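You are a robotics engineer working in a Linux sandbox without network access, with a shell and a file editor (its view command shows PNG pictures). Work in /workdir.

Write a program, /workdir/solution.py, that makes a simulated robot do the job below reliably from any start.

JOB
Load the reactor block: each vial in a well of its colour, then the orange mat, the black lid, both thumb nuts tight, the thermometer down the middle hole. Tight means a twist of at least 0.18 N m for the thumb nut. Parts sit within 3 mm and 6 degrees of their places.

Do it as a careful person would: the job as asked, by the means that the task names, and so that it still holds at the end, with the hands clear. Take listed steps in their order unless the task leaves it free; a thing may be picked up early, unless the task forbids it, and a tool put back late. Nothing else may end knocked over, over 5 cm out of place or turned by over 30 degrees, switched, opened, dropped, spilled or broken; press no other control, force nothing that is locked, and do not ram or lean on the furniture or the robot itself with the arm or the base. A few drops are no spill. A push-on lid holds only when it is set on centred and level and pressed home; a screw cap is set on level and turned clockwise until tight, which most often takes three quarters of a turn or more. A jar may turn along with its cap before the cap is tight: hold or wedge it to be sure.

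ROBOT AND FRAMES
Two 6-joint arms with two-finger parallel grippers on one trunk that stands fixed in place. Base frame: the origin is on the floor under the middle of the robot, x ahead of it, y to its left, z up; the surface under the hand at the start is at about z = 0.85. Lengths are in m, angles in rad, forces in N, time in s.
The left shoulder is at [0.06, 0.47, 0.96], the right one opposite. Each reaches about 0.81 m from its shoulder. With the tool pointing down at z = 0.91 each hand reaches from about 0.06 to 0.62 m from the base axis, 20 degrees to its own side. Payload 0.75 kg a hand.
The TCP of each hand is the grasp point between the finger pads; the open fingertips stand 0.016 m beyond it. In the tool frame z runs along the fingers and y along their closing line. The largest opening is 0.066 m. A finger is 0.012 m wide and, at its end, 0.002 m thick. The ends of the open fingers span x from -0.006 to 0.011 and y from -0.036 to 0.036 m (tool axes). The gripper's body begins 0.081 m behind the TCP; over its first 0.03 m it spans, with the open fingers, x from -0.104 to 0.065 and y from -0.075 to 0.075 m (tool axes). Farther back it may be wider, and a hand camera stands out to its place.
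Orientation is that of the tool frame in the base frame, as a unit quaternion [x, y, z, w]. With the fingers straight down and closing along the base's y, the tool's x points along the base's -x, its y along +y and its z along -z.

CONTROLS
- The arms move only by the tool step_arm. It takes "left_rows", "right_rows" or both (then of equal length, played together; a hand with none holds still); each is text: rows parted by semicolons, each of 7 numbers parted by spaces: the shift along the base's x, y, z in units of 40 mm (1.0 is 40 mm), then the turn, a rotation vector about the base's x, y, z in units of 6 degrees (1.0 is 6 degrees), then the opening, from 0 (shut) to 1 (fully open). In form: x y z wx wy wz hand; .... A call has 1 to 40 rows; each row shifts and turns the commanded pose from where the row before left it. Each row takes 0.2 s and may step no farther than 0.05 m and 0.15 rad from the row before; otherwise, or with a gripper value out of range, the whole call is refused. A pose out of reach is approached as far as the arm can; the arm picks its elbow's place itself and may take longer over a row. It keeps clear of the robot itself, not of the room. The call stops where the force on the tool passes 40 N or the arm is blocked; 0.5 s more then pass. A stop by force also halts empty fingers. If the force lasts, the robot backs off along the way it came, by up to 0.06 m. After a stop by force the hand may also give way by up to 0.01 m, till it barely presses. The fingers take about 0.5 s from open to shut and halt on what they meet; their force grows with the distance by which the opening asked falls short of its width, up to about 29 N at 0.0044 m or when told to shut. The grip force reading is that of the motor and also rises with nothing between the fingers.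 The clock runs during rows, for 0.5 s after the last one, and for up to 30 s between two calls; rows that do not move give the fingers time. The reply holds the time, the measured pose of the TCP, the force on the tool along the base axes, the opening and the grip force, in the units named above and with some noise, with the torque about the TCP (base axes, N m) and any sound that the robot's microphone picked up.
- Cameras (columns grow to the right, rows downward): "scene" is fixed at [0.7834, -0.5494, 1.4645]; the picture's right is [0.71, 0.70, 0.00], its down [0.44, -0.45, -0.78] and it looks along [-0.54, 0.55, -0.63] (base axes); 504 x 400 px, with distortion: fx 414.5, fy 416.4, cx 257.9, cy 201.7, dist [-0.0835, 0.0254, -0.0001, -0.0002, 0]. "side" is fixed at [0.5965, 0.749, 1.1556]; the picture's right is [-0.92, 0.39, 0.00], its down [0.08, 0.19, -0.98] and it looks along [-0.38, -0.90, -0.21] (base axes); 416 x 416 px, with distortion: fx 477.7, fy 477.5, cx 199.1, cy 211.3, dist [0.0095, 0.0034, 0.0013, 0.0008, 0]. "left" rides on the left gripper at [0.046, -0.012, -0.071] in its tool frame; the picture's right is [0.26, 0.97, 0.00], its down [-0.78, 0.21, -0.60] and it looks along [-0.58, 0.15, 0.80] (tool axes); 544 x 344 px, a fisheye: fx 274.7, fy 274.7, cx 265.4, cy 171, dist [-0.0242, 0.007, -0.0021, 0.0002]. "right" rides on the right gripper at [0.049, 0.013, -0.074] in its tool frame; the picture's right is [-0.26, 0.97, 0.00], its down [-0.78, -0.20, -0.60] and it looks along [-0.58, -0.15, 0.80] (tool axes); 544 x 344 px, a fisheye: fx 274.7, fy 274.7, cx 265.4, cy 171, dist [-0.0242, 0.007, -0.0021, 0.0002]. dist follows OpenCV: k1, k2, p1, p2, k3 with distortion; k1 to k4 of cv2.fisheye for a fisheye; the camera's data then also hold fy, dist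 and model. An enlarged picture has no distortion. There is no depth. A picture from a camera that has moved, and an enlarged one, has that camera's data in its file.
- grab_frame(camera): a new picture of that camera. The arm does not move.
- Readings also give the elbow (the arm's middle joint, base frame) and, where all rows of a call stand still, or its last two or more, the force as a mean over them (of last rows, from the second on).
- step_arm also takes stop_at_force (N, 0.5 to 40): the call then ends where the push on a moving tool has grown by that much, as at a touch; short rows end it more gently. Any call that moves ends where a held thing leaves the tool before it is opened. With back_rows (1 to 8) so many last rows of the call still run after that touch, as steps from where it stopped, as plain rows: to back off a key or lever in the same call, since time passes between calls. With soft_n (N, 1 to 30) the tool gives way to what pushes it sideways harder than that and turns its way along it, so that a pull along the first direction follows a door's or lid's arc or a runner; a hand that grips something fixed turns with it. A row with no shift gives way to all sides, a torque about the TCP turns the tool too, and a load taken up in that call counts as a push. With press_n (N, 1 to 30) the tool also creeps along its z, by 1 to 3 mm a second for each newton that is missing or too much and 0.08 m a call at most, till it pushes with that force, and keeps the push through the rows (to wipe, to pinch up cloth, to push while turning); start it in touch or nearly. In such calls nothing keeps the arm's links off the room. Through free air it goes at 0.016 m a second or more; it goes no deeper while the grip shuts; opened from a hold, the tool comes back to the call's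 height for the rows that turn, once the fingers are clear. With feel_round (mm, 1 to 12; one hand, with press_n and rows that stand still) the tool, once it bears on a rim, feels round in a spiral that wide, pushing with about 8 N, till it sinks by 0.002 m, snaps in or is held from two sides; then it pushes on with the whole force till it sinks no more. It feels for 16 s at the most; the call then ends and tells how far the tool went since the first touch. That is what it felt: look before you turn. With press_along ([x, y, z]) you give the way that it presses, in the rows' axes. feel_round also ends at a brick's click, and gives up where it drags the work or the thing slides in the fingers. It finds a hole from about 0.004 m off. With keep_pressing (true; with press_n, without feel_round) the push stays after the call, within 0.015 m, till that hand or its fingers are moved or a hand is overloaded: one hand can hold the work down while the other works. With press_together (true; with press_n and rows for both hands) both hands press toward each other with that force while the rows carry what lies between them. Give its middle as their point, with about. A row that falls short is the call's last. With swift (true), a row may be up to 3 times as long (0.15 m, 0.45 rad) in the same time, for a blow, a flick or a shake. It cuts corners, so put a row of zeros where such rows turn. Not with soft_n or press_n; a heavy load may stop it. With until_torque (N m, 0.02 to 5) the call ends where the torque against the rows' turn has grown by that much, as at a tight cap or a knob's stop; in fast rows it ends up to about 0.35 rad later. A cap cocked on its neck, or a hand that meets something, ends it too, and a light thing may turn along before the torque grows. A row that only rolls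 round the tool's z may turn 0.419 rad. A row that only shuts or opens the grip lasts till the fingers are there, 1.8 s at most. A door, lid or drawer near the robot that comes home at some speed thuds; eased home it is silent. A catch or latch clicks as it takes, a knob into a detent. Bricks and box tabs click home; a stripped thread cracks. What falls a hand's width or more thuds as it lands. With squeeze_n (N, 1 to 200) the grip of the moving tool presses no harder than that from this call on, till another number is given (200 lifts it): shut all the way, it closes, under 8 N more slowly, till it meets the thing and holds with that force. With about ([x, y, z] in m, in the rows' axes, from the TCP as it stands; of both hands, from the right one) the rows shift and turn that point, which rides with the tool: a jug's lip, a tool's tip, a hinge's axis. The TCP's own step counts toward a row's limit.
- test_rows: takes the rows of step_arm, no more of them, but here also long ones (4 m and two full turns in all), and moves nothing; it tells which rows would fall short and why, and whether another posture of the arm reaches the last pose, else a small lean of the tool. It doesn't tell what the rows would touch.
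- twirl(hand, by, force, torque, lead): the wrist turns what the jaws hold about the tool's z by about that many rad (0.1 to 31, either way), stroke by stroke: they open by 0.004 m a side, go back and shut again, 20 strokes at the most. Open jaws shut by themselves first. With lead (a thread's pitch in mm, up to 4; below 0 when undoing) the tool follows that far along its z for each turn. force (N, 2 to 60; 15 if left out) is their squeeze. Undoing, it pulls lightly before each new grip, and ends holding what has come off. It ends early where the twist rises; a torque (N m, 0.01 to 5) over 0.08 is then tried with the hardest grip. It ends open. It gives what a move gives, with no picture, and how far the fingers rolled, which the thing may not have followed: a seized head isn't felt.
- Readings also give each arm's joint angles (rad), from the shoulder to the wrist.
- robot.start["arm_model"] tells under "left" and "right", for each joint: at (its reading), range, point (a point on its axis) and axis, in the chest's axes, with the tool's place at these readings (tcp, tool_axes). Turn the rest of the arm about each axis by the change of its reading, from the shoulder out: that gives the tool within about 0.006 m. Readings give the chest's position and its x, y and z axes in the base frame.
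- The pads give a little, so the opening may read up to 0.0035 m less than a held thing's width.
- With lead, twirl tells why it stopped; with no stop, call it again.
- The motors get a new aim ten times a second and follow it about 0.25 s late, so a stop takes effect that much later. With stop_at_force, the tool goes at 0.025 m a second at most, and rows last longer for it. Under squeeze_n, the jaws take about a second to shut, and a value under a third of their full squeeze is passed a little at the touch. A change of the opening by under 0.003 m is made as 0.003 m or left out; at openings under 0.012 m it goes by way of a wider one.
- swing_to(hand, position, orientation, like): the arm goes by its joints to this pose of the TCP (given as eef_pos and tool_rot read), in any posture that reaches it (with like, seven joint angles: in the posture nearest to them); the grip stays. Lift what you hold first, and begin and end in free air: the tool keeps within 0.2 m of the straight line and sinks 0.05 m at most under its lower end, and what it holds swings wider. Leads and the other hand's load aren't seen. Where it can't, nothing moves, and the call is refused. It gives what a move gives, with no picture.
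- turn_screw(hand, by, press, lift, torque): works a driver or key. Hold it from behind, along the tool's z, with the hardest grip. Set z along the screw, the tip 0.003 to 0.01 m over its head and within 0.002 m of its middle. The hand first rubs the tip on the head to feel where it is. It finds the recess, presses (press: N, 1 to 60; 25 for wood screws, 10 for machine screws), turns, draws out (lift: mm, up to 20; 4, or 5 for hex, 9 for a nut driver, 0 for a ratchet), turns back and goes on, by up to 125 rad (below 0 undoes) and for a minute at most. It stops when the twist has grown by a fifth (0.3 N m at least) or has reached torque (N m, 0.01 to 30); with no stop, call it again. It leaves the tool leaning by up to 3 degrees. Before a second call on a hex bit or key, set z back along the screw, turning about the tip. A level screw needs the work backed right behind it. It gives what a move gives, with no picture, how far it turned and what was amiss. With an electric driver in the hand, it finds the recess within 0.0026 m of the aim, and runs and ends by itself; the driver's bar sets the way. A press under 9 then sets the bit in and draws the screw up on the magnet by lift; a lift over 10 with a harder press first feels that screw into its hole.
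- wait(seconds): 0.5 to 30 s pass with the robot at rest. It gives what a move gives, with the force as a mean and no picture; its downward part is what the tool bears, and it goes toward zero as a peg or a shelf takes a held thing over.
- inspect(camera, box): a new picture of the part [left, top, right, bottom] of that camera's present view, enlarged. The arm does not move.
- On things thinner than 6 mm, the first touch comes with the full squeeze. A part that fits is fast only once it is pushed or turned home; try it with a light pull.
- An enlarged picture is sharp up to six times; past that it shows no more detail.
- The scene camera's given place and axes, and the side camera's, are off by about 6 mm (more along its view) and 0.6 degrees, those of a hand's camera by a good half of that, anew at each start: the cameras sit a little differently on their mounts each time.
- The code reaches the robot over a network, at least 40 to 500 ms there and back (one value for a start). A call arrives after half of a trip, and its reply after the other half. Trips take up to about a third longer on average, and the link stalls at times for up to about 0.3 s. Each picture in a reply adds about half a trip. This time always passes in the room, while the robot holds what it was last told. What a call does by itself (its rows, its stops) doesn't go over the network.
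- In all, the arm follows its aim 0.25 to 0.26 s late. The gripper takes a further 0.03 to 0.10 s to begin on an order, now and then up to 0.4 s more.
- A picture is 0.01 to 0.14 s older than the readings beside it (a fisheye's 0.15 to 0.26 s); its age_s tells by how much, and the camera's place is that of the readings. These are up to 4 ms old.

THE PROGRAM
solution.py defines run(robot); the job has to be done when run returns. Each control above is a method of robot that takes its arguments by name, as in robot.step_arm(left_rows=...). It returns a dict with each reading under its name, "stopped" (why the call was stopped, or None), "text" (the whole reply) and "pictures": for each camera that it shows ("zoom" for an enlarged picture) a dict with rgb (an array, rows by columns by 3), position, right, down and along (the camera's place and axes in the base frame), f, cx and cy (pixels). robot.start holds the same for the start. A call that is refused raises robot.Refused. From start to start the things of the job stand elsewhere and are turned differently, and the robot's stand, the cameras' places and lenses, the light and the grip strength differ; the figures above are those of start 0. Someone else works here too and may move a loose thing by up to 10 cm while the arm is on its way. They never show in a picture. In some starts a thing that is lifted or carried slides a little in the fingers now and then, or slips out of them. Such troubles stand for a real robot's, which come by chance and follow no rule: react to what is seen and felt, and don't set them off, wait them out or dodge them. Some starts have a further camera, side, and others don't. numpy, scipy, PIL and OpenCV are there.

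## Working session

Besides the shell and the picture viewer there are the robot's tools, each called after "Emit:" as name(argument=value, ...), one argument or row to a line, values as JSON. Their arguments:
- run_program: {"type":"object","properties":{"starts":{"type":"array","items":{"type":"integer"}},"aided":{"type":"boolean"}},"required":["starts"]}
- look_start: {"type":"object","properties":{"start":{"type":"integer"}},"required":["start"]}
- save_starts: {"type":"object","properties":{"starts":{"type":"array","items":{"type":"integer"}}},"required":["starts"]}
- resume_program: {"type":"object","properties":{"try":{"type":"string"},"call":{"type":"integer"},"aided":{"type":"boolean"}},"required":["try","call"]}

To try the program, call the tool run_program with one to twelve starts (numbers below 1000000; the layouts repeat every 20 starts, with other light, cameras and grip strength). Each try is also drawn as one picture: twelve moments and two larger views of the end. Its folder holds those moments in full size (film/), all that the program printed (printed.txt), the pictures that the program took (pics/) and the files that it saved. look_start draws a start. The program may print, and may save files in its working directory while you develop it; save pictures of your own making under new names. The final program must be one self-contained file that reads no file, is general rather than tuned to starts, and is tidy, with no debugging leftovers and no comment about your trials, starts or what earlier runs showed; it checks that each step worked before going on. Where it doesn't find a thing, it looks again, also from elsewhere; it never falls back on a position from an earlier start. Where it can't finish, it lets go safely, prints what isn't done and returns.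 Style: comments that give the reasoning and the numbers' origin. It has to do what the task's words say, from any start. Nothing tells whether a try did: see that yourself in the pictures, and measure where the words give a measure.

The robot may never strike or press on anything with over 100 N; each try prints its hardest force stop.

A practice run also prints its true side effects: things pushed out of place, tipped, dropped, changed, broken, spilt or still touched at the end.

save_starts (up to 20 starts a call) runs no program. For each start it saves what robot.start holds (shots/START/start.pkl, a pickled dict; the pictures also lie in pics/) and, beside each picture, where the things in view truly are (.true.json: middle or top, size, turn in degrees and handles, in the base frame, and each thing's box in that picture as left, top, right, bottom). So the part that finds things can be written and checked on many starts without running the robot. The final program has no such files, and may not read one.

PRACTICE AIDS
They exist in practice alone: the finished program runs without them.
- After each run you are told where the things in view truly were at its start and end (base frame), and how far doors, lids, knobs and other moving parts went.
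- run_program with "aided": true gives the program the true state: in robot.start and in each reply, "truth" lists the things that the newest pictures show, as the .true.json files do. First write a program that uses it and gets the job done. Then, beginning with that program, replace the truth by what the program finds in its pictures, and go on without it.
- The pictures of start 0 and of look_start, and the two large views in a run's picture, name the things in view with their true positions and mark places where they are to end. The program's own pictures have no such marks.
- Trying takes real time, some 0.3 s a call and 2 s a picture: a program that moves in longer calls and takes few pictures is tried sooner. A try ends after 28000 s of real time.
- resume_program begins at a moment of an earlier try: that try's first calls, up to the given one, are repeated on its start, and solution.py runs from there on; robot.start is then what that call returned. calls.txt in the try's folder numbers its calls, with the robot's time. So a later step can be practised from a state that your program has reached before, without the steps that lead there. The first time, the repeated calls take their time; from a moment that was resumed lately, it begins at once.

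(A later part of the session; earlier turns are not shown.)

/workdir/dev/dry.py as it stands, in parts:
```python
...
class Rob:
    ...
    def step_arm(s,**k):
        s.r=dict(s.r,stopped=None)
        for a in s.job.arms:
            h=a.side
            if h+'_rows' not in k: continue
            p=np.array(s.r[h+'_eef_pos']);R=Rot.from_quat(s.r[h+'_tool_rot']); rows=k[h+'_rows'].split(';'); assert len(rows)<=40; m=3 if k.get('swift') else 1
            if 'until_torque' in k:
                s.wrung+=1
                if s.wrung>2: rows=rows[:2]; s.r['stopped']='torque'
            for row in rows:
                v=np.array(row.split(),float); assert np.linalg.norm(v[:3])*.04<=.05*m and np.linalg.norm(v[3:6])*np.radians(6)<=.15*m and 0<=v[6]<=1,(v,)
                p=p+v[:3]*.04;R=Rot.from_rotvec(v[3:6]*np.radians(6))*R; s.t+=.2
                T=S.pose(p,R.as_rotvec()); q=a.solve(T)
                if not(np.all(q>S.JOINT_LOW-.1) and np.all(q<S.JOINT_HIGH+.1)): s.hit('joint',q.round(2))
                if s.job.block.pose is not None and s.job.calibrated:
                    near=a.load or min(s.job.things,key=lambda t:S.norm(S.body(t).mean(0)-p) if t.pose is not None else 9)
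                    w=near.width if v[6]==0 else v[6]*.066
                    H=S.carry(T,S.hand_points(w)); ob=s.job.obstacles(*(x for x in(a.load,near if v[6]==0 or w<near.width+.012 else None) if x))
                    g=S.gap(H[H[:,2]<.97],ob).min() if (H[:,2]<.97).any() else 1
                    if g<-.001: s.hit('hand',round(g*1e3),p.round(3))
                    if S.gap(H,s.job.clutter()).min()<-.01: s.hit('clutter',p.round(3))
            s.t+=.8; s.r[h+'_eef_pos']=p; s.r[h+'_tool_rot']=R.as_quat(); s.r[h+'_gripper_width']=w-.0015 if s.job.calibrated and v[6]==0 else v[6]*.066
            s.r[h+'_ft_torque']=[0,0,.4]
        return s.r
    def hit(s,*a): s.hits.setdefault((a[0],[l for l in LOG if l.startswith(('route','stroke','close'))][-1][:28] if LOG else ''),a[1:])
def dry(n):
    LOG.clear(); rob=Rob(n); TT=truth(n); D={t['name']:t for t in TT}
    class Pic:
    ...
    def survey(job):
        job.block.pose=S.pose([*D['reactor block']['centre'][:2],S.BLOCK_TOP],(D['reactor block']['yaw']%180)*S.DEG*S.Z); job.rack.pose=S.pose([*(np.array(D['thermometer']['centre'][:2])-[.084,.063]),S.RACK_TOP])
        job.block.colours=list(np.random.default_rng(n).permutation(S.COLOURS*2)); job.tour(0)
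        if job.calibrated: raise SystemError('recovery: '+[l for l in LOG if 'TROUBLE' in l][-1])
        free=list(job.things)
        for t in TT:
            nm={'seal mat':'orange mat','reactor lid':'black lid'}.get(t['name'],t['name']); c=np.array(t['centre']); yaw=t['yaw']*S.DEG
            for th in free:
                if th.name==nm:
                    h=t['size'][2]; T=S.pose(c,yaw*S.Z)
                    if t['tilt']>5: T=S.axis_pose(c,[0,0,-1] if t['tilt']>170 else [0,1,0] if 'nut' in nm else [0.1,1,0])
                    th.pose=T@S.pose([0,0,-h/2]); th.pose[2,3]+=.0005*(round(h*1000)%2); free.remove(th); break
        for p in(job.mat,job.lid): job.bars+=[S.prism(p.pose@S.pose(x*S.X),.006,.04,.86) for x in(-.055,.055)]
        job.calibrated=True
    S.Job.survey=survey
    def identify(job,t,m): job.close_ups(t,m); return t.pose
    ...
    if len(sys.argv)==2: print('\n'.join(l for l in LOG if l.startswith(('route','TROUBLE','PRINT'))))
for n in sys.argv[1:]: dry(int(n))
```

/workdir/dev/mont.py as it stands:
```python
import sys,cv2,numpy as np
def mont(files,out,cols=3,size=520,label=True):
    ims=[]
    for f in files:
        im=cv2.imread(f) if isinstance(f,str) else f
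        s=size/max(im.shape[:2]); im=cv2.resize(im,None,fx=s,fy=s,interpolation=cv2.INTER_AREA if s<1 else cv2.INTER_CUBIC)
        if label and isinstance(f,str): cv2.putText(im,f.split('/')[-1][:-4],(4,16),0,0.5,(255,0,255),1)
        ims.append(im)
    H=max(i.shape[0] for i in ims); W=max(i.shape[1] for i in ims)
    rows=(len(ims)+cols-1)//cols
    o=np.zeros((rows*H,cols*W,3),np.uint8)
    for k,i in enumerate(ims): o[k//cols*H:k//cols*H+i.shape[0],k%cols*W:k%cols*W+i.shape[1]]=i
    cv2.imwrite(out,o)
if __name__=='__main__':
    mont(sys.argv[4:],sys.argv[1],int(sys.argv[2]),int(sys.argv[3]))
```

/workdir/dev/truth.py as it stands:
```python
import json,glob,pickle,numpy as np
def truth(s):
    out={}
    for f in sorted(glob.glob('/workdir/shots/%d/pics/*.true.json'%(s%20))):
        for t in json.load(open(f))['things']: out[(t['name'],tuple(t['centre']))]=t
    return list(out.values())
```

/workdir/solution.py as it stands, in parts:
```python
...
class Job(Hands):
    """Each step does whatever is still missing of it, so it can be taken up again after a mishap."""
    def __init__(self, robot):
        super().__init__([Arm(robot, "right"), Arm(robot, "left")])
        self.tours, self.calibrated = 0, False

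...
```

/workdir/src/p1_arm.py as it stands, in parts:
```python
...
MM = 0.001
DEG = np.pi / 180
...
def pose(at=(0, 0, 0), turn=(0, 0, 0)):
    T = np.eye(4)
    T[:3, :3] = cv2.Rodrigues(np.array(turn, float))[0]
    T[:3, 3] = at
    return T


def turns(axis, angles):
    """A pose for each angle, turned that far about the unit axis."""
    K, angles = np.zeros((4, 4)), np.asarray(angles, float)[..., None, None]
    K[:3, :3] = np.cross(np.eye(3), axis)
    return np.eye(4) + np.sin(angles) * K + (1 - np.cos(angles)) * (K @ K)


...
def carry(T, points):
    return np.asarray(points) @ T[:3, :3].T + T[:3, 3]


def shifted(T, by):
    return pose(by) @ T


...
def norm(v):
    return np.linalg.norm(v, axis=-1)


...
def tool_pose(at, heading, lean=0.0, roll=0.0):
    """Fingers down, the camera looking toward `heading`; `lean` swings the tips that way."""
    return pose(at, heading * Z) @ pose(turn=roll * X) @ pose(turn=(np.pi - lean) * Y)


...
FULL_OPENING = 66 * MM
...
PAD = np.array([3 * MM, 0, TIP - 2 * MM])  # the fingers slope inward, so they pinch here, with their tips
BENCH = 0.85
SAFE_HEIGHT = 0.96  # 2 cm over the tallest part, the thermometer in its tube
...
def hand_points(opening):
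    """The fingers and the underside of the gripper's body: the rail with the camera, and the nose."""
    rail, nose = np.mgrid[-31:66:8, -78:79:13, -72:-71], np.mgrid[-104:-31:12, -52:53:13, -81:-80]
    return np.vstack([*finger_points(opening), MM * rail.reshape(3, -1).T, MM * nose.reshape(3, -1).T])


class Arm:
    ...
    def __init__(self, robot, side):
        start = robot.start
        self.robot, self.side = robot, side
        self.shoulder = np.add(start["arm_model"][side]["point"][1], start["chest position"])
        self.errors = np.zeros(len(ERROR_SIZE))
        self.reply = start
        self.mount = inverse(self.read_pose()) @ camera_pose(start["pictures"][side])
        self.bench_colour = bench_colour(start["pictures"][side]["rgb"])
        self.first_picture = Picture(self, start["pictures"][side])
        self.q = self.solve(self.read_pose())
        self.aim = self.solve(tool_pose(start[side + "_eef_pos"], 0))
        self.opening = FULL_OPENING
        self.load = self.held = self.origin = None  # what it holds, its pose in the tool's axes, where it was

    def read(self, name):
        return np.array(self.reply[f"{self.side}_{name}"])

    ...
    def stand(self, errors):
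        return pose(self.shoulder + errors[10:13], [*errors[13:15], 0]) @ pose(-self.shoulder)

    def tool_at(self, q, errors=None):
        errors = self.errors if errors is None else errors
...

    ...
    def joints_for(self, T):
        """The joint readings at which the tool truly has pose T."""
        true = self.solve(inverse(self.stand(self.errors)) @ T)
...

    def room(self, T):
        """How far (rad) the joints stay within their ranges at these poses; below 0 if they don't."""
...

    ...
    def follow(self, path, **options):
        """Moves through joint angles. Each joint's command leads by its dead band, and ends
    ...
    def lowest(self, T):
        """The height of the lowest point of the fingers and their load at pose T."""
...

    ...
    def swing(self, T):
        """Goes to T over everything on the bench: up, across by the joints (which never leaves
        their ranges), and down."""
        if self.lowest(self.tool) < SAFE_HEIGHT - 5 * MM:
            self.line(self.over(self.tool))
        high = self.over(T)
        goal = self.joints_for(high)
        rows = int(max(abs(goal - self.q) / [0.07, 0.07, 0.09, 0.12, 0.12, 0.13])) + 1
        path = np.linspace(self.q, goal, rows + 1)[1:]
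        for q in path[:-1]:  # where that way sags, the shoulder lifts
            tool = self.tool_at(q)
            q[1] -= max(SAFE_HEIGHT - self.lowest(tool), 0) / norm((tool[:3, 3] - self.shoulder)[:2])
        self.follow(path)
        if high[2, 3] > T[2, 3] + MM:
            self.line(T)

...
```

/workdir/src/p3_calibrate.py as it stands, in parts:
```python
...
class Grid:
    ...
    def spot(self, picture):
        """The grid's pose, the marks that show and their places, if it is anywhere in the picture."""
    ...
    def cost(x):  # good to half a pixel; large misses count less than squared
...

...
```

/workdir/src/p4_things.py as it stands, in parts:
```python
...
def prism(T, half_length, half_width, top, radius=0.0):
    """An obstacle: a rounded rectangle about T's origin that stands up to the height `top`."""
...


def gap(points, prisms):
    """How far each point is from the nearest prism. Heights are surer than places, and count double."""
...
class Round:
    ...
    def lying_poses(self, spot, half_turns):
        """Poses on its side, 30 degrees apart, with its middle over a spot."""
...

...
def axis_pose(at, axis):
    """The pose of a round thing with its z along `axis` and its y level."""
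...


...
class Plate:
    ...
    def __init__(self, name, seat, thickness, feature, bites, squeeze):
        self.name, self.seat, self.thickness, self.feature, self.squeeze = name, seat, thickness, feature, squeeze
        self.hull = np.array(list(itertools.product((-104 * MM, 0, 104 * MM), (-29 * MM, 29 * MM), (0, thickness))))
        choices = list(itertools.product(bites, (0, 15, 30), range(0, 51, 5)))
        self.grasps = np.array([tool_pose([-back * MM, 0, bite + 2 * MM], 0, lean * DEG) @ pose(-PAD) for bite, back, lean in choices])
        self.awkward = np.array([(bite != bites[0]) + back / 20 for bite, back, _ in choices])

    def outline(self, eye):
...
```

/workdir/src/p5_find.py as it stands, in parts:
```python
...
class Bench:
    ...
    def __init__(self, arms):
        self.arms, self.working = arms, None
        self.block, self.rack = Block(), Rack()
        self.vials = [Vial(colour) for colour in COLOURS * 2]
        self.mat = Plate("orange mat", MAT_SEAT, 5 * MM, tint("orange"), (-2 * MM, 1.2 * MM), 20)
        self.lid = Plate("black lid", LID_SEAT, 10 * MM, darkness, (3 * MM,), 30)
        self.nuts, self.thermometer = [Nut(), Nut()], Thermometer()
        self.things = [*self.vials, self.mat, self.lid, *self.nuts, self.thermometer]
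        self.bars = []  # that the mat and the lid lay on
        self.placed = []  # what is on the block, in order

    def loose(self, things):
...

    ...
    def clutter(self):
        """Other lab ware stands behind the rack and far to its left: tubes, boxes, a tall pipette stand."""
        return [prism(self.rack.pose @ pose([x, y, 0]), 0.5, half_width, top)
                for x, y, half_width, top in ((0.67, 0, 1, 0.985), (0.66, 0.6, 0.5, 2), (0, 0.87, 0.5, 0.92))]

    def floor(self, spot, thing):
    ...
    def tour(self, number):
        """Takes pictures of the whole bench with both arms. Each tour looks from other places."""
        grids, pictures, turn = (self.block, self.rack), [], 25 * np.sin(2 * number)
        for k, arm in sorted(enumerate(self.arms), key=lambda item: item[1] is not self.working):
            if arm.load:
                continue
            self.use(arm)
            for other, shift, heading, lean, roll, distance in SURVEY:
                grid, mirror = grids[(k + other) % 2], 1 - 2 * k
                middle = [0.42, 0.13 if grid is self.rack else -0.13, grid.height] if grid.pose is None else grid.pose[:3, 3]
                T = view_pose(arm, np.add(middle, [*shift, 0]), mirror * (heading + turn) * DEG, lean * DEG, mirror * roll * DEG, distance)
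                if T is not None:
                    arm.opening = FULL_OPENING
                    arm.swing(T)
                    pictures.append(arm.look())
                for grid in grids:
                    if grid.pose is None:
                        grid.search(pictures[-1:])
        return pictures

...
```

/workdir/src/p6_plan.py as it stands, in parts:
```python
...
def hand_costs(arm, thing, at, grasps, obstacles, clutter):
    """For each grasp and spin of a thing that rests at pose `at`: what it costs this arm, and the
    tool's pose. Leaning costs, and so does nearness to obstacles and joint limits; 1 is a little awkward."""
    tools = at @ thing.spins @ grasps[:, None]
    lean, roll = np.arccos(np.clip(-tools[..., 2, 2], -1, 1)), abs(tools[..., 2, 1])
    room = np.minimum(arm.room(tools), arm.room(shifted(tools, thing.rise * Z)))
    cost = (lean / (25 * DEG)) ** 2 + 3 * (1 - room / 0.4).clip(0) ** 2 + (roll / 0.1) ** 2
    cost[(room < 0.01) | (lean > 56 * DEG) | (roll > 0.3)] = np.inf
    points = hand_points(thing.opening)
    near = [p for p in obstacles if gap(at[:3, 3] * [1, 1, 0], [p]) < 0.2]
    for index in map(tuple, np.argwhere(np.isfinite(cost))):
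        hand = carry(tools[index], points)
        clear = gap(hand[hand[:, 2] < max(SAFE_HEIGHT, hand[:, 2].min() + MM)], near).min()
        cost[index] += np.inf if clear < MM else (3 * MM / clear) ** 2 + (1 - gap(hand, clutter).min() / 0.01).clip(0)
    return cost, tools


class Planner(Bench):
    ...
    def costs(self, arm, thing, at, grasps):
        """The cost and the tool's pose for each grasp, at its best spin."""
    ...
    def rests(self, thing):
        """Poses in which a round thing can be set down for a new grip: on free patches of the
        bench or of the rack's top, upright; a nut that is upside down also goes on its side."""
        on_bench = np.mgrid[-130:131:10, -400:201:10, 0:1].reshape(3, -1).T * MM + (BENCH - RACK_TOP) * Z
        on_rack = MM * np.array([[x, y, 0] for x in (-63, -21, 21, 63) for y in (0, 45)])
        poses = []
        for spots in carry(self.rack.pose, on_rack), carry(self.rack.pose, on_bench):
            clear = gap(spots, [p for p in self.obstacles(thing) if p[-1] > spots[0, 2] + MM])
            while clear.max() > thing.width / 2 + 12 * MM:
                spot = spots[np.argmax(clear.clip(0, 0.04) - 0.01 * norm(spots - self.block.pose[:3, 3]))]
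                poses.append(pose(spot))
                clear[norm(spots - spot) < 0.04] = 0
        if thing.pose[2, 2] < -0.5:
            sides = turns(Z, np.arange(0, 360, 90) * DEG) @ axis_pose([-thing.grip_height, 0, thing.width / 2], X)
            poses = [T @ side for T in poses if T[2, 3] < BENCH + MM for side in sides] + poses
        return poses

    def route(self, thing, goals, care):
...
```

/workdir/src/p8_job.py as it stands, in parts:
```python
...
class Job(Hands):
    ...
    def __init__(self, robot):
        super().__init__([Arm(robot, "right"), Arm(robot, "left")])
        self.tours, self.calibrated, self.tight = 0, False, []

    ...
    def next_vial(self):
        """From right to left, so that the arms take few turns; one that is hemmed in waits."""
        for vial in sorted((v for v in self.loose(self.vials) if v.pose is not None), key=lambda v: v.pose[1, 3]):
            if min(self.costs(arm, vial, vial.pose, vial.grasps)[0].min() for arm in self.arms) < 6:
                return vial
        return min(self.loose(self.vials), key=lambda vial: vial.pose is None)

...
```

```bash
cd /workdir && cat > dev/i3.py <<'E'
from lib import *
import dry as Dm
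S=Dm.S
orig=S.Job.route
def route(job,thing,goals,care):
    try: return orig(job,thing,goals,care)
    except S.Trouble:
        ang=list(range(-170,181,10))
        for at in [thing.pose,*goals,*job.rests(thing)]:
            print(at[:3,3].round(3),[{ang[k]:round(float(c),1) for k,c in enumerate(job.costs(a,thing,at,thing.grasps)[0]) if np.isfinite(c)} for a in job.arms])
        raise SystemError('stop')
S.Job.route=route
Dm.dry(13)
E
sed -i 's/^for n in sys.argv\[1:\]: dry(int(n))/if __name__=="__main__":\n    for n in sys.argv[1:]: dry(int(n))/' dev/dry.py; python3 dev/i3.py | cut -c1-420
```

```text
[0.29 0.07 0.86] [{-120: 2.5, -110: 0.9, -100: 1.1, -90: 9.1, 90: 9.6, 100: 1.4, 110: 0.9, 120: 9.2, 130: 13.0}, {-130: 11.0, -120: 2.8, -110: 0.8, -100: 0.3, -90: 0.2, -80: 0.5, -70: 1.4, -60: 3.2, 60: 8.2, 70: 2.7, 80: 0.6, 90: 0.3, 100: 0.6, 110: 1.3, 120: 11.4, 130: 12.3}]
[ 0.39 -0.15  0.93] [{-50: 4.0, -40: 2.6, -30: 1.5, -20: 0.7, -10: 0.2, 0: 0.0, 10: 0.2, 20: 0.7, 30: 1.5, 40: 2.6, 50: 4.0}, {-50: 4.4, -40: 4.4, 40: 4.6, 50: 4.4}]
[0.39 0.03 0.93] [{-50: 4.0, -40: 2.6, -30: 1.5, -20: 1.2, 20: 1.1, 30: 1.5, 40: 2.6, 50: 4.0}, {-50: 4.0, -40: 2.6, -30: 1.5, -20: 0.7, -10: 0.5, 0: 1.9, 10: 0.5, 20: 0.7, 30: 1.5, 40: 2.6, 50: 4.0}]
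[0.36 0.13 0.87] [{-50: 5.5, -40: 3.0, -30: 3.1, 30: 3.7, 40: 3.6, 50: 4.3}, {-50: 4.1, -40: 2.7, -30: 1.5, -20: 0.7, -10: 0.2, 0: 0.0, 10: 0.2, 20: 0.7, 30: 1.5, 40: 2.7, 50: 4.2}]
[0.32 0.13 0.87] [{-50: 4.2, -40: 2.7, -30: 2.2, 30: 2.1, 40: 2.7, 50: 4.2}, {-50: 4.1, -40: 2.7, -30: 1.5, -20: 0.7, -10: 0.2, 0: 0.0, 10: 0.2, 20: 0.7, 30: 1.5, 40: 2.7, 50: 4.2}]
[ 0.32 -0.05  0.85] [{-40: 2.7, -30: 1.5, -20: 0.7, -10: 0.2, 0: 0.0, 10: 0.2, 20: 0.7, 30: 1.5, 40: 2.7, 50: 4.2}, {-40: 2.7, -30: 1.5, -20: 0.7, -10: 0.5, 0: 2.0, 10: 0.7, 20: 0.7, 30: 1.5, 40: 2.7, 50: 4.2}]
[ 0.47 -0.11  0.85] [{-40: 4.4, -30: 3.2, -20: 3.5, -10: 0.4, 0: 0.3, 10: 1.7, 20: 4.5, 30: 4.2, 40: 5.0, 50: 6.4}, {}]
[ 0.47 -0.01  0.85] [{-40: 8.5, -20: 5.4, 20: 10.8, 40: 8.8, 50: 9.8}, {-30: 4.3, 30: 5.4, 40: 5.4}]
[ 0.32 -0.15  0.85] [{-40: 2.7, -30: 1.5, -20: 0.7, -10: 0.2, 0: 0.0, 10: 0.2, 20: 0.7, 30: 1.5, 40: 2.7, 50: 4.2}, {-40: 2.7, -30: 2.4, 30: 2.3, 40: 2.8, 50: 4.4}]
[ 0.28 -0.04  0.85] [{-40: 2.7, -30: 1.5, -20: 0.7, -10: 0.2, 0: 0.0, 10: 0.2, 20: 0.7, 30: 1.5, 40: 2.7, 50: 4.2}, {-40: 2.7, -30: 1.5, -20: 0.7, -10: 0.2, 0: 0.4, 10: 0.2, 20: 0.7, 30: 1.5, 40: 2.7, 50: 4.2}]
[0.47 0.03 0.85] [{}, {-40: 8.5, -30: 3.4, -20: 4.2, -10: 1.8, 10: 10.2, 20: 5.9, 30: 3.1, 40: 4.7}]
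[0.51 0.   0.85] [{-40: 6.8, -30: 6.8, 20: 11.7, 30: 7.1, 40: 6.9, 50: 8.1}, {-40: 11.2, -30: 5.9, -20: 6.6, 20: 11.0, 30: 5.3, 40: 6.0}]
[ 0.52 -0.11  0.85] [{-40: 7.5, -30: 6.3, -20: 5.6, -10: 4.2, 0: 6.0, 10: 5.1, 20: 2.6, 30: 6.3, 40: 7.5, 50: 9.0}, {}]
[ 0.33 -0.19  0.85] [{-40: 2.7, -30: 1.5, -20: 0.7, -10: 0.2, 0: 0.0, 10: 0.2, 20: 0.7, 30: 1.5, 40: 2.7, 50: 4.2}, {-40: 4.3, 40: 4.8, 50: 4.7}]
[ 0.39 -0.21  0.85] [{-40: 2.7, -30: 1.5, -20: 0.7, -10: 0.2, 0: 0.0, 10: 0.2, 20: 0.7, 30: 1.5, 40: 2.7, 50: 4.2}, {}]
[ 0.28 -0.16  0.85] [{-40: 2.7, -30: 1.5, -20: 0.7, -10: 0.2, 0: 0.0, 10: 0.2, 20: 0.7, 30: 1.5, 40: 2.7, 50: 4.2}, {-40: 2.7, -30: 2.1, 30: 2.1, 40: 2.7, 50: 4.4}]
[0.51 0.04 0.85] [{-40: 8.1, 40: 8.5, 50: 8.6}, {-40: 9.9, -30: 5.8, -20: 4.6, -10: 5.6, 20: 3.8, 30: 3.6, 40: 5.3}]
[ 0.42 -0.22  0.85] [{-40: 2.7, -30: 1.5, -20: 0.7, -10: 0.2, 0: 0.0, 10: 0.2, 20: 0.7, 30: 1.5, 40: 2.7, 50: 4.2}, {}]
[ 0.28 -0.2   0.85] [{-40: 2.7, -30: 1.5, -20: 0.7, -10: 0.2, 0: 0.0, 10: 0.2, 20: 0.7, 30: 1.5, 40: 2.7, 50: 4.2}, {-40: 3.6, 40: 3.5, 50: 4.7}]
[ 0.34 -0.23  0.85] [{-40: 2.7, -30: 1.5, -20: 0.7, -10: 0.2, 0: 0.0, 10: 0.2, 20: 0.7, 30: 1.5, 40: 2.7, 50: 4.2}, {}]
[ 0.47 -0.22  0.85] [{-40: 2.7, -30: 1.5, -20: 0.7, -10: 0.2, 0: 0.0, 10: 0.2, 20: 0.7, 30: 1.5, 40: 2.7, 50: 4.2}, {}]
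[ 0.4  -0.25  0.85] [{-40: 2.7, -30: 1.5, -20: 0.7, -10: 0.2, 0: 0.0, 10: 0.2, 20: 0.7, 30: 1.5, 40: 2.7, 50: 4.2}, {}]
[ 0.3  -0.24  0.85] [{-40: 2.7, -30: 1.5, -20: 0.7, -10: 0.2, 0: 0.0, 10: 0.2, 20: 0.7, 30: 1.5, 40: 2.7, 50: 4.2}, {50: 6.3}]
[ 0.52 -0.22  0.85] [{-40: 6.3, -30: 2.3, -20: 3.5, -10: 1.8, 0: 3.4, 10: 4.4, 20: 2.6, 30: 2.2, 40: 2.7, 50: 4.5}, {}]
[ 0.43 -0.26  0.85] [{-40: 2.7, -30: 1.5, -20: 0.7, -10: 0.2, 0: 0.0, 10: 0.2, 20: 0.7, 30: 1.5, 40: 2.7, 50: 4.2}, {}]
[ 0.35 -0.27  0.85] [{-40: 2.7, -30: 1.5, -20: 0.7, -10: 0.2, 0: 0.0, 10: 0.2, 20: 0.7, 30: 1.5, 40: 2.7, 50: 4.2}, {}]
[ 0.47 -0.26  0.85] [{-40: 2.9, -30: 1.7, -20: 0.7, -10: 0.2, 0: 0.3, 10: 1.0, 20: 0.7, 30: 1.5, 40: 2.7, 50: 4.2}, {}]
[0.26 0.06 0.85] [{-40: 2.7, -30: 1.5, -20: 0.7, -10: 0.3, 0: 1.2, 10: 0.3, 20: 0.7, 30: 1.5, 40: 2.7, 50: 4.2}, {-40: 2.7, -30: 1.5, -20: 0.7, -10: 0.2, 0: 0.0, 10: 0.2, 20: 0.7, 30: 1.5, 40: 2.7, 50: 4.2}]
[ 0.26 -0.23  0.85] [{-40: 2.7, -30: 1.5, -20: 0.7, -10: 0.2, 0: 0.0, 10: 0.2, 20: 0.7, 30: 1.5, 40: 2.7, 50: 4.2}, {-40: 5.1, 40: 5.1, 50: 4.8}]
[ 0.28 -0.27  0.85] [{-40: 2.7, -30: 1.5, -20: 0.7, -10: 0.2, 0: 0.0, 10: 0.2, 20: 0.7, 30: 1.5, 40: 2.7, 50: 4.2}, {}]
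[ 0.52 -0.27  0.85] [{-40: 2.7, -30: 1.6, -20: 0.7, -10: 2.0, 0: 3.8, 10: 4.4, 20: 2.6, 30: 2.0, 40: 2.7, 50: 4.2}, {}]
[0.39 0.26 0.85] [{}, {-40: 2.7, -30: 1.5, -20: 0.7, -10: 0.2, 0: 0.0, 10: 0.2, 20: 0.7, 30: 1.5, 40: 2.7, 50: 4.2}]
[0.43 0.26 0.85] [{}, {-40: 2.7, -30: 1.5, -20: 0.7, -10: 0.2, 0: 0.0, 10: 0.2, 20: 0.7, 30: 1.5, 40: 2.7, 50: 4.2}]
[0.34 0.26 0.85] [{}, {-40: 2.7, -30: 1.5, -20: 0.7, -10: 0.2, 0: 0.0, 10: 0.2, 20: 0.7, 30: 1.5, 40: 2.7, 50: 4.2}]
[0.51 0.25 0.85] [{}, {-40: 6.2, -30: 3.5, -20: 5.2, -10: 4.9, 0: 4.2, 10: 4.6, 20: 4.3, 30: 4.6, 40: 5.4, 50: 5.7}]
[0.29 0.26 0.85] [{}, {-40: 2.7, -30: 1.5, -20: 0.7, -10: 0.2, 0: 0.0, 10: 0.2, 20: 0.7, 30: 1.5, 40: 2.7, 50: 4.2}]
[0.26 0.25 0.85] [{}, {-40: 2.7, -30: 1.5, -20: 0.7, -10: 0.2, 0: 0.0, 10: 0.2, 20: 0.7, 30: 1.5, 40: 2.7, 50: 4.2}]
[0.47 0.28 0.85] [{}, {-40: 3.1, -30: 2.1, -20: 0.9, -10: 0.5, 0: 0.8, 10: 2.0, 20: 1.6, 30: 2.0, 40: 2.8, 50: 4.2}]
[0.39 0.3  0.85] [{}, {-40: 2.7, -30: 1.5, -20: 0.7, -10: 0.2, 0: 0.0, 10: 0.2, 20: 0.7, 30: 1.5, 40: 2.7, 50: 4.2}]
[0.43 0.3  0.85] [{}, {-40: 2.7, -30: 1.5, -20: 0.7, -10: 0.2, 0: 0.0, 10: 0.2, 20: 0.7, 30: 1.5, 40: 2.7, 50: 4.2}]
[0.34 0.3  0.85] [{}, {-40: 2.7, -30: 1.5, -20: 0.7, -10: 0.2, 0: 0.0, 10: 0.2, 20: 0.7, 30: 1.5, 40: 2.7, 50: 4.2}]
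[0.27 0.29 0.85] [{}, {-40: 2.7, -30: 1.5, -20: 0.7, -10: 0.2, 0: 0.1, 10: 0.2, 20: 0.7, 30: 1.5, 40: 2.7, 50: 4.2}]
[0.52 0.29 0.85] [{}, {-40: 4.4, -30: 2.2, -20: 1.8, -10: 3.5, 0: 5.1, 10: 5.9, 20: 5.6, 30: 4.7, 40: 4.5, 50: 6.3}]
[0.29 0.32 0.85] [{}, {-40: 2.7, -30: 1.5, -20: 0.7, -10: 0.2, 0: 0.1, 10: 0.2, 20: 0.7, 30: 1.5, 40: 2.7, 50: 4.2}]
[0.48 0.32 0.85] [{}, {-40: 2.9, -30: 1.5, -20: 0.7, -10: 0.9, 0: 2.5, 10: 3.0, 20: 2.5, 30: 2.3, 40: 2.7, 50: 4.2}]
[0.26 0.33 0.85] [{}, {-40: 2.7, -30: 1.5, -20: 0.7, -10: 0.3, 0: 0.3, 10: 0.3, 20: 0.7, 30: 1.6, 40: 2.7, 50: 4.3}]
[0.33 0.05 0.85] [{-40: 2.7, -30: 1.5, -20: 0.7, -10: 1.1, 10: 1.5, 20: 0.8, 30: 1.5, 40: 2.7, 50: 4.2}, {-40: 2.7, -30: 1.5, -20: 0.7, -10: 0.2, 0: 0.1, 10: 0.2, 20: 0.7, 30: 1.5, 40: 2.7, 50: 4.2}]
[0.52 0.08 0.85] [{}, {-40: 12.2, -30: 1.8, -20: 2.6, -10: 4.6, 10: 5.8, 20: 2.9, 30: 2.9, 40: 7.6, 50: 15.6}]
[0.43 0.06 0.85] [{20: 9.5}, {-30: 4.3, -20: 3.1, -10: 1.1, 0: 0.6, 10: 0.4, 20: 0.7, 30: 1.5, 40: 2.7}]
[0.26 0.1  0.85] [{-40: 2.7, -30: 1.5, -20: 1.0, -10: 1.9, 10: 2.6, 20: 1.1, 30: 1.6, 40: 2.7, 50: 4.2}, {-40: 2.7, -30: 1.5, -20: 0.7, -10: 0.2, 0: 0.0, 10: 0.2, 20: 0.7, 30: 1.5, 40: 2.7, 50: 4.2}]
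[0.52 0.12 0.85] [{}, {-10: 5.3, 0: 4.7, 10: 5.9, 20: 5.0}]
[ 0.34 -0.09  0.85] [{-40: 2.7, -30: 1.5, -20: 0.7, -10: 0.2, 0: 1.7, 10: 0.3, 20: 0.7, 30: 1.5, 40: 2.7, 50: 4.2}, {-40: 2.9, -30: 2.0, -20: 2.3, 20: 2.7, 30: 2.0, 40: 2.8, 50: 4.9}]
[0.26 0.14 0.85] [{-40: 2.7, -30: 1.9, -20: 2.9, 20: 3.6, 30: 2.0, 40: 2.7, 50: 4.2}, {-40: 2.7, -30: 1.5, -20: 0.7, -10: 0.2, 0: 0.0, 10: 0.2, 20: 0.7, 30: 1.5, 40: 2.7, 50: 4.2}]
[0.52 0.17 0.85] [{}, {-40: 11.9, -30: 13.7, -20: 14.3, -10: 11.5, 0: 4.4, 10: 6.5, 20: 11.3, 30: 12.4, 40: 12.2, 50: 13.8}]
[0.26 0.19 0.85] [{-40: 3.4, -30: 4.8, 40: 3.6, 50: 4.5}, {-40: 2.7, -30: 1.5, -20: 0.7, -10: 0.2, 0: 0.0, 10: 0.2, 20: 0.7, 30: 1.5, 40: 2.7, 50: 4.2}]
[0.52 0.21 0.85] [{}, {-40: 10.3, -30: 10.3, -20: 9.1, -10: 8.2, 0: 4.7, 10: 6.3, 20: 9.1, 30: 10.0, 40: 11.1, 50: 11.9}]
13 t 931 grips 15 max lean 20 strokes 0 set() EXC stop 
```

```bash
cd /workdir && python3 - <<'E'
import re
def sub(f,a,b):
    s=open(f).read(); assert s.count(a)==1,(f,a,s.count(a)); open(f,'w').write(s.replace(a,b))
sub('src/p5_find.py','''        """Other lab ware stands behind the rack and far to its left: tubes, boxes, a tall pipette stand."""
        return [prism(self.rack.pose @ pose([x, y, 0]), 0.5, half_width, top)
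                for x, y, half_width, top in ((0.67, 0, 1, 0.985), (0.66, 0.6, 0.5, 2), (0, 0.87, 0.5, 0.92))]
''','''        """Other lab ware stands behind the rack (beakers, tubes, a pipette stand) and far to its left (boxes)."""
        return [prism(self.rack.pose @ pose([x, y, 0]), 0.5, half_width, top)
                for x, y, half_width, top in ((0.68, 0, 1, 0.95), (0.69, 0, 0.1, 0.98), (0.665, 0.17, 0.055, 1.14), (0, 0.87, 0.5, 0.92))]
''')
sub('src/p6_plan.py','''        cost[index] += np.inf if clear < MM else (3 * MM / clear) ** 2 + (1 - gap(hand, clutter).min() / 0.01).clip(0)
''','''        cost[index] += np.interp(clear / MM, [-1.5, 1, 2, 3, 5, 10], [30, 9, 2.5, 1, 0.4, 0], left=np.inf)  # a graze, as a last resort
        cost[index] += 2 * (1 - gap(hand, clutter).min() / (8 * MM)).clip(0) ** 2
''')
sub('src/p6_plan.py','''        bench or of the rack's top, upright; a nut that is upside down also goes on its side."""''','''        bench or of the rack's top, upright. What isn't upright yet may also go on its side."""''')
sub('src/p6_plan.py','''                poses.append(pose(spot))
                clear[norm(spots - spot) < 0.04] = 0
        if thing.pose[2, 2] < -0.5:
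            sides = turns(Z, np.arange(0, 360, 90) * DEG) @ axis_pose([-thing.grip_height, 0, thing.width / 2], X)
            poses = [T @ side for T in poses if T[2, 3] < BENCH + MM for side in sides] + poses
        return poses
''','''                poses.append(pose(spot))
                if thing.pose[2, 2] < 0.5 and spot[2] < BENCH + MM and clear.max() > 0.04 and len(poses) < 60:
                    poses += thing.lying_poses(spot, 2)[::3]
                clear[norm(spots - spot) < 0.04] = 0
        return poses
''')
sub('src/p8_job.py','''        """From right to left, so that the arms take few turns; one that is hemmed in waits."""
        for vial in sorted((v for v in self.loose(self.vials) if v.pose is not None), key=lambda v: v.pose[1, 3]):''','''        """From right to left, so that the arms take few turns. One that is hemmed in waits,
        and so does one that lies: the hand needs room to lean over it."""
        for vial in sorted((v for v in self.loose(self.vials) if v.pose is not None), key=lambda v: (v.pose[2, 2] < 0.5, v.pose[1, 3])):''')
sub('src/p4_things.py','''        choices = list(itertools.product(bites, (0, 15, 30), range(0, 51, 5)))
        self.grasps = np.array([tool_pose([-back * MM, 0, bite + 2 * MM], 0, lean * DEG) @ pose(-PAD) for bite, back, lean in choices])
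        self.awkward = np.array([(bite != bites[0]) + back / 20 for bite, back, _ in choices])
''','''        choices = list(itertools.product(bites, (0, 15, 30), (0, -2, 2), range(0, 51, 5)))
        self.grasps = np.array([tool_pose([-back * MM, aside * MM, bite + 2 * MM], 0, lean * DEG) @ pose(-PAD)
                                for bite, back, aside, lean in choices])
        self.awkward = np.array([(bite != bites[0]) + back / 20 + abs(aside) for bite, back, aside, _ in choices])
''')
sub('src/p5_find.py','darkness, (3 * MM,), 30)','darkness, (3 * MM, 5 * MM), 30)')
sub('src/p8_job.py','self.tours, self.calibrated, self.tight = 0, False, []','self.tours, self.calibrated = 0, False')
sub('dev/dry.py',"if S.gap(H,s.job.clutter()).min()<-.01: s.hit('clutter',p.round(3))","""CL=[S.prism(s.job.rack.pose@S.pose([x,y,0]),hl,hw,top,r) for x,y,hl,hw,top,r in((.222,-.34,0,0,.945,.037),(.245,-.24,0,0,.92,.028),(.225,-.02,.035,.11,.92,0),(.222,.03,0,.04,.97,.018),(.22,.17,.045,.045,1.12,0))]
                    if (g:=S.gap(H,CL).min())<.003: s.hit('clutter',round(g*1e3),p.round(3))""")
sub('dev/dry.py',"    def hit(s,*a): s.hits.setdefault((a[0],[l for l in LOG if l.startswith(('route','stroke','close'))][-1][:28] if LOG else ''),a[1:])","""    def hit(s,*a):
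        k=(a[0],([l for l in LOG if l.startswith(('route','stroke','close'))] or [''])[-1][:28])
        if k not in s.hits or a[0]!='joint' and a[1]<s.hits[k][0]: s.hits[k]=a[1:]+(traceback.extract_stack()[-7].name,traceback.extract_stack()[-6].name,traceback.extract_stack()[-5].name)""")
sub('dev/dry.py',"job.block.colours=list(np.random.default_rng(n).permutation(S.COLOURS*2)); job.tour(0)\n        if job.calibrated: raise SystemError('recovery: '+[l for l in LOG if 'TROUBLE' in l][-1])","job.block.colours=list(np.random.default_rng(n).permutation(S.COLOURS*2))\n        if job.calibrated: raise SystemError('recovery: '+[l for l in LOG if 'TROUBLE' in l][-1])")
sub('dev/dry.py',"        job.calibrated=True\n","        job.calibrated=True; job.tour(0)\n")
sub('dev/dry.py',"[0.1,1,0]","[0.25,1,0]")
E
time (seq 0 19 | OMP_NUM_THREADS=1 xargs -P2 -n5 python3 dev/dry.py) 2>&1 | sed 's/array//g; s/00000000000[0-9]*//g' | cut -c1-600
```

```text
0 t 1546 grips 20 max lean 40 strokes 13 {'stroke right 23 0.0', 'stroke right 22 0.0'}  
1 t 1656 grips 22 max lean 30 strokes 13 {'stroke left 22 0.0', 'stroke right 23 0.0'}  
2 t 1561 grips 20 max lean 40 strokes 14 {'stroke right 22 0.0'}  {('clutter', ''): (3, ([0.43, 0.24, 1.05]), 'survey', 'tour', 'swing')}
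3 t 1588 grips 22 max lean 40 strokes 14 {'stroke right 22 0.0'}  {('clutter', ''): (1, ([0.44, 0.19, 1.05]), 'survey', 'tour', 'swing'), ('clutter', 'route red vial left to [ 0.2'): (-8, ([0.48, 0.23, 1.01]), 'fetch', 'pick', 'swing')}
4 t 1703 grips 23 max lean 50 strokes 14 {'stroke right 22 0.0'}  
5 t 1684 grips 23 max lean 50 strokes 13 {'stroke right 22 0.0', 'stroke right 23 0.0'}  
6 t 1477 grips 19 max lean 25 strokes 14 {'stroke right 22 0.0', 'stroke left 22 0.0'}  {('clutter', 'route blue vial left to goal'): (-2, ([0.46, 0.24, 0.98]), 'fetch', 'pick', 'swing')}
7 t 1694 grips 22 max lean 50 strokes 21 {'stroke right 11 10.', 'stroke right 22 0.0', 'stroke right 12 10.'}  
8 t 1584 grips 21 max lean 40 strokes 14 {'stroke right 22 0.0'}  
9 t 1740 grips 24 max lean 50 strokes 12 {'stroke right 23 0.0'}  {('clutter', 'route red vial left to [ 0.3'): (-6, ([0.52, 0.2 , 1.01]), 'fetch', 'pick', 'swing')}
10 t 1459 grips 19 max lean 40 strokes 13 {'stroke right 22 0.0', 'stroke right 23 0.0'}  
11 t 1516 grips 20 max lean 40 strokes 13 {'stroke right 22 0.0', 'stroke right 23 0.0'}  
12 t 1632 grips 21 max lean 50 strokes 14 {'stroke right 22 0.0'}  {('clutter', 'route purple vial left to [ '): (-5, ([0.53, 0.2 , 1.01]), 'fetch', 'pick', 'swing')}
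13 t 1574 grips 20 max lean 50 strokes 13 {'stroke left 22 0.0', 'stroke right 23 0.0'}  {('clutter', 'route red vial left to [ 0.3'): (-9, ([0.46, 0.24, 1.01]), 'fetch', 'set_down', 'swing')}
14 t 1557 grips 21 max lean 40 strokes 13 {'stroke right 22 0.0', 'stroke right 23 0.0'}  
15 t 1731 grips 22 max lean 40 strokes 14 {'stroke right 22 0.0'}  
16 t 1599 grips 21 max lean 50 strokes 14 {'stroke right 22 0.0'}  
17 t 1463 grips 20 max lean 50 strokes 12 {'stroke left 23 0.0', 'stroke right 23 0.0'}  {('clutter', ''): (-1, ([0.49, 0.34, 1.05]), 'survey', 'tour', 'swing'), ('clutter', 'route thumb nut left to [ 0.'): (2, ([0.49, 0.1 , 0.88]), 'close_on', 'take_aim', 'line')}
18 t 1688 grips 22 max lean 50 strokes 24 {'stroke right 22 0.0', 'stroke right 9 40.'}  {('hand', 'stroke right 9 40.0000000000'): (-17, ([ 0.49, -0.03,  0.93]), 'run', 'persist', 'tighten_nuts')}
19 t 1623 grips 22 max lean 50 strokes 14 {'stroke right 22 0.0'}  {('clutter', 'stroke right 22 0.0'): (-11, ([0.46, 0.23, 0.99]), 'identify', 'close_ups', 'swing'), ('clutter', 'route thumb nut left to [0.2'): (-3, ([0.46, 0.21, 0.98]), 'fetch', 'pick', 'swing')}
real	5m47.691s
user	10m52.144s
sys	0m0.324s
```

```bash
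cd /workdir && python3 - <<'E'
def sub(f,a,b):
    s=open(f).read(); assert s.count(a)==1,(f,a,s.count(a)); open(f,'w').write(s.replace(a,b))
sub('src/p1_arm.py','''        for q in path[:-1]:  # where that way sags, the shoulder lifts
            tool = self.tool_at(q)
            q[1] -= max(SAFE_HEIGHT - self.lowest(tool), 0) / norm((tool[:3, 3] - self.shoulder)[:2])
        self.follow(path)
''','''        for q in path:  # where that way sags, the shoulder lifts; where it bulges toward tall things, the hand draws back
            tool = self.tool_at(q)
            q[1] -= max(SAFE_HEIGHT - self.lowest(tool), 0) / norm((tool[:3, 3] - self.shoulder)[:2])
            while self.keep_off and gap(carry(tool := self.tool_at(q), hand_points(self.opening)), self.keep_off).min() < 12 * MM:
                if self.room(tool := shifted(tool, -4 * MM * X)) < -0.1:
                    break
                q[:] = self.joints_for(tool)
        self.follow(path)
''')
sub('src/p1_arm.py','''        self.load = self.held = self.origin = None  # what it holds, its pose in the tool's axes, where it was
''','''        self.load = self.held = self.origin = None  # what it holds, its pose in the tool's axes, where it was
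        self.keep_off = []  # obstacles that stand above SAFE_HEIGHT
''')
sub('src/p5_find.py','''                    arm.opening = FULL_OPENING
                    arm.swing(T)
''','''                    arm.opening, arm.keep_off = FULL_OPENING, [] if self.rack.pose is None else self.clutter()
                    arm.swing(T)
''')
E
cat > dev/i3.py <<'E'
from lib import *
import dry as Dm
S=Dm.S
oh=Dm.Rob.hit
def hit(s,*a):
    if a[0]=='hand':
        job=s.job; arm=job.working; print(a,[l for l in Dm.LOG[-3:]],arm.tool[:3,3]*1e3,arm.tool[:3,2],[n.pose[:3,3]*1e3 for n in job.nuts],arm.opening)
        s.n=getattr(s,'n',0)+1
        if s.n>12: raise SystemError('x')
    oh(s,*a)
Dm.Rob.hit=hit
Dm.dry(18)
E
python3 dev/i3.py | cut -c1-420 | head -14
```

```text
('hand', -2, array([ 0.49, -0.03,  0.94])) ['  push 0.31 -3.0 0.5 -0.7 / -0.4 0.1 -22.7', '  push 0.31 -2.8 0.2 -2.4 / -1.3 0.2 -25.5', '  push 0.31 -2.7 0.0 -3.8 / -1.9 0.2 -28.3'] [489.65 -29.64 935.8 ] [ 0.14  0.6  -0.79] [array([ 490.  , -199.  ,  919.83]), array([490.  , -21.  , 919.83])] 0
('hand', -2, array([ 0.49, -0.03,  0.94])) ['  push 0.31 -3.0 0.5 -0.7 / -0.4 0.1 -22.7', '  push 0.31 -2.8 0.2 -2.4 / -1.3 0.2 -25.5', '  push 0.31 -2.7 0.0 -3.8 / -1.9 0.2 -28.3'] [489.65 -29.64 935.8 ] [ 0.14  0.6  -0.79] [array([ 490.  , -199.  ,  919.83]), array([490.  , -21.  , 919.83])] 0
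('hand', -3, array([ 0.49, -0.03,  0.93])) ['  push 0.31 -2.8 0.2 -2.4 / -1.3 0.2 -25.5', '  push 0.31 -2.7 0.0 -3.8 / -1.9 0.2 -28.3', '  push 0.32 -2.6 -0.0 -4.7 / -2.4 0.2 -31.1'] [489.76 -29.74 934.85] [ 0.17  0.59 -0.79] [array([ 490.  , -199.  ,  919.83]), array([490.  , -21.  , 919.83])] 0
('hand', -3, array([ 0.49, -0.03,  0.93])) ['  push 0.31 -2.8 0.2 -2.4 / -1.3 0.2 -25.5', '  push 0.31 -2.7 0.0 -3.8 / -1.9 0.2 -28.3', '  push 0.32 -2.6 -0.0 -4.7 / -2.4 0.2 -31.1'] [489.76 -29.74 934.85] [ 0.17  0.59 -0.79] [array([ 490.  , -199.  ,  919.83]), array([490.  , -21.  , 919.83])] 0
('hand', -3, array([ 0.49, -0.03,  0.93])) ['  push 0.31 -2.7 0.0 -3.8 / -1.9 0.2 -28.3', '  push 0.32 -2.6 -0.0 -4.7 / -2.4 0.2 -31.1', '  push 0.32 -2.5 -0.0 -5.3 / -2.7 0.2 -33.8'] [489.82 -29.72 934.28] [ 0.19  0.57 -0.8 ] [array([ 490.  , -199.  ,  919.83]), array([490.  , -21.  , 919.83])] 0
('hand', -3, array([ 0.49, -0.03,  0.93])) ['  push 0.31 -2.7 0.0 -3.8 / -1.9 0.2 -28.3', '  push 0.32 -2.6 -0.0 -4.7 / -2.4 0.2 -31.1', '  push 0.32 -2.5 -0.0 -5.3 / -2.7 0.2 -33.8'] [489.82 -29.72 934.28] [ 0.19  0.57 -0.8 ] [array([ 490.  , -199.  ,  919.83]), array([490.  , -21.  , 919.83])] 0
('hand', -3, array([ 0.49, -0.03,  0.93])) ['  push 0.32 -2.6 -0.0 -4.7 / -2.4 0.2 -31.1', '  push 0.32 -2.5 -0.0 -5.3 / -2.7 0.2 -33.8', '  push 0.32 -2.5 0.1 -5.5 / -2.9 0.1 -36.4'] [489.81 -29.59 934.08] [ 0.22  0.56 -0.8 ] [array([ 490.  , -199.  ,  919.83]), array([490.  , -21.  , 919.83])] 0
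('hand', -3, array([ 0.49, -0.03,  0.93])) ['  push 0.32 -2.6 -0.0 -4.7 / -2.4 0.2 -31.1', '  push 0.32 -2.5 -0.0 -5.3 / -2.7 0.2 -33.8', '  push 0.32 -2.5 0.1 -5.5 / -2.9 0.1 -36.4'] [489.81 -29.59 934.08] [ 0.22  0.56 -0.8 ] [array([ 490.  , -199.  ,  919.83]), array([490.  , -21.  , 919.83])] 0
('hand', -7, array([ 0.49, -0.03,  0.93])) ['  push 0.32 -2.5 -0.0 -5.3 / -2.7 0.2 -33.8', '  push 0.32 -2.5 0.1 -5.5 / -2.9 0.1 -36.4', '  push 0.32 -2.6 0.4 -5.3 / -2.8 0.0 -39.0'] [489.7  -29.3  934.24] [ 0.25  0.55 -0.8 ] [array([ 490.  , -199.  ,  919.83]), array([490.  , -21.  , 919.83])] 0
('hand', -7, array([ 0.49, -0.03,  0.93])) ['  push 0.32 -2.5 -0.0 -5.3 / -2.7 0.2 -33.8', '  push 0.32 -2.5 0.1 -5.5 / -2.9 0.1 -36.4', '  push 0.32 -2.6 0.4 -5.3 / -2.8 0.0 -39.0'] [489.7  -29.3  934.24] [ 0.25  0.55 -0.8 ] [array([ 490.  , -199.  ,  919.83]), array([490.  , -21.  , 919.83])] 0
('hand', -10, array([ 0.49, -0.03,  0.93])) ['  push 0.32 -2.5 0.1 -5.5 / -2.9 0.1 -36.4', '  push 0.32 -2.6 0.4 -5.3 / -2.8 0.0 -39.0', '  push 0.32 -2.5 -0.8 -7.3 / -3.8 0.0 -41.9'] [489.79 -30.51 932.25] [ 0.27  0.53 -0.81] [array([ 490.  , -199.  ,  919.83]), array([490.  , -21.  , 919.83])] 0
('hand', -10, array([ 0.49, -0.03,  0.93])) ['  push 0.32 -2.5 0.1 -5.5 / -2.9 0.1 -36.4', '  push 0.32 -2.6 0.4 -5.3 / -2.8 0.0 -39.0', '  push 0.32 -2.5 -0.8 -7.3 / -3.8 0.0 -41.9'] [489.79 -30.51 932.25] [ 0.27  0.53 -0.81] [array([ 490.  , -199.  ,  919.83]), array([490.  , -21.  , 919.83])] 0
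('hand', -12, array([ 0.49, -0.03,  0.93])) ['  push 0.32 -2.6 0.4 -5.3 / -2.8 0.0 -39.0', '  push 0.32 -2.5 -0.8 -7.3 / -3.8 0.0 -41.9', '  push 0.33 -2.3 -1.9 -8.8 / -4.6 -0.1 -44.8'] [490.06 -31.54 930.81] [ 0.3   0.5  -0.81] [array([ 490.  , -199.  ,  919.83]), array([490.  , -21.  , 919.83])] 0
18 t 1568 grips 21 max lean 40 strokes 24 {'stroke right 22 0.0', 'stroke right 9 40.000000000000014'} EXC x {('hand', 'stroke right 9 40.0000000000'): (-10, array([ 0.49, -0.03,  0.93]), 'persist', 'tighten_nuts', 'wring')}
```

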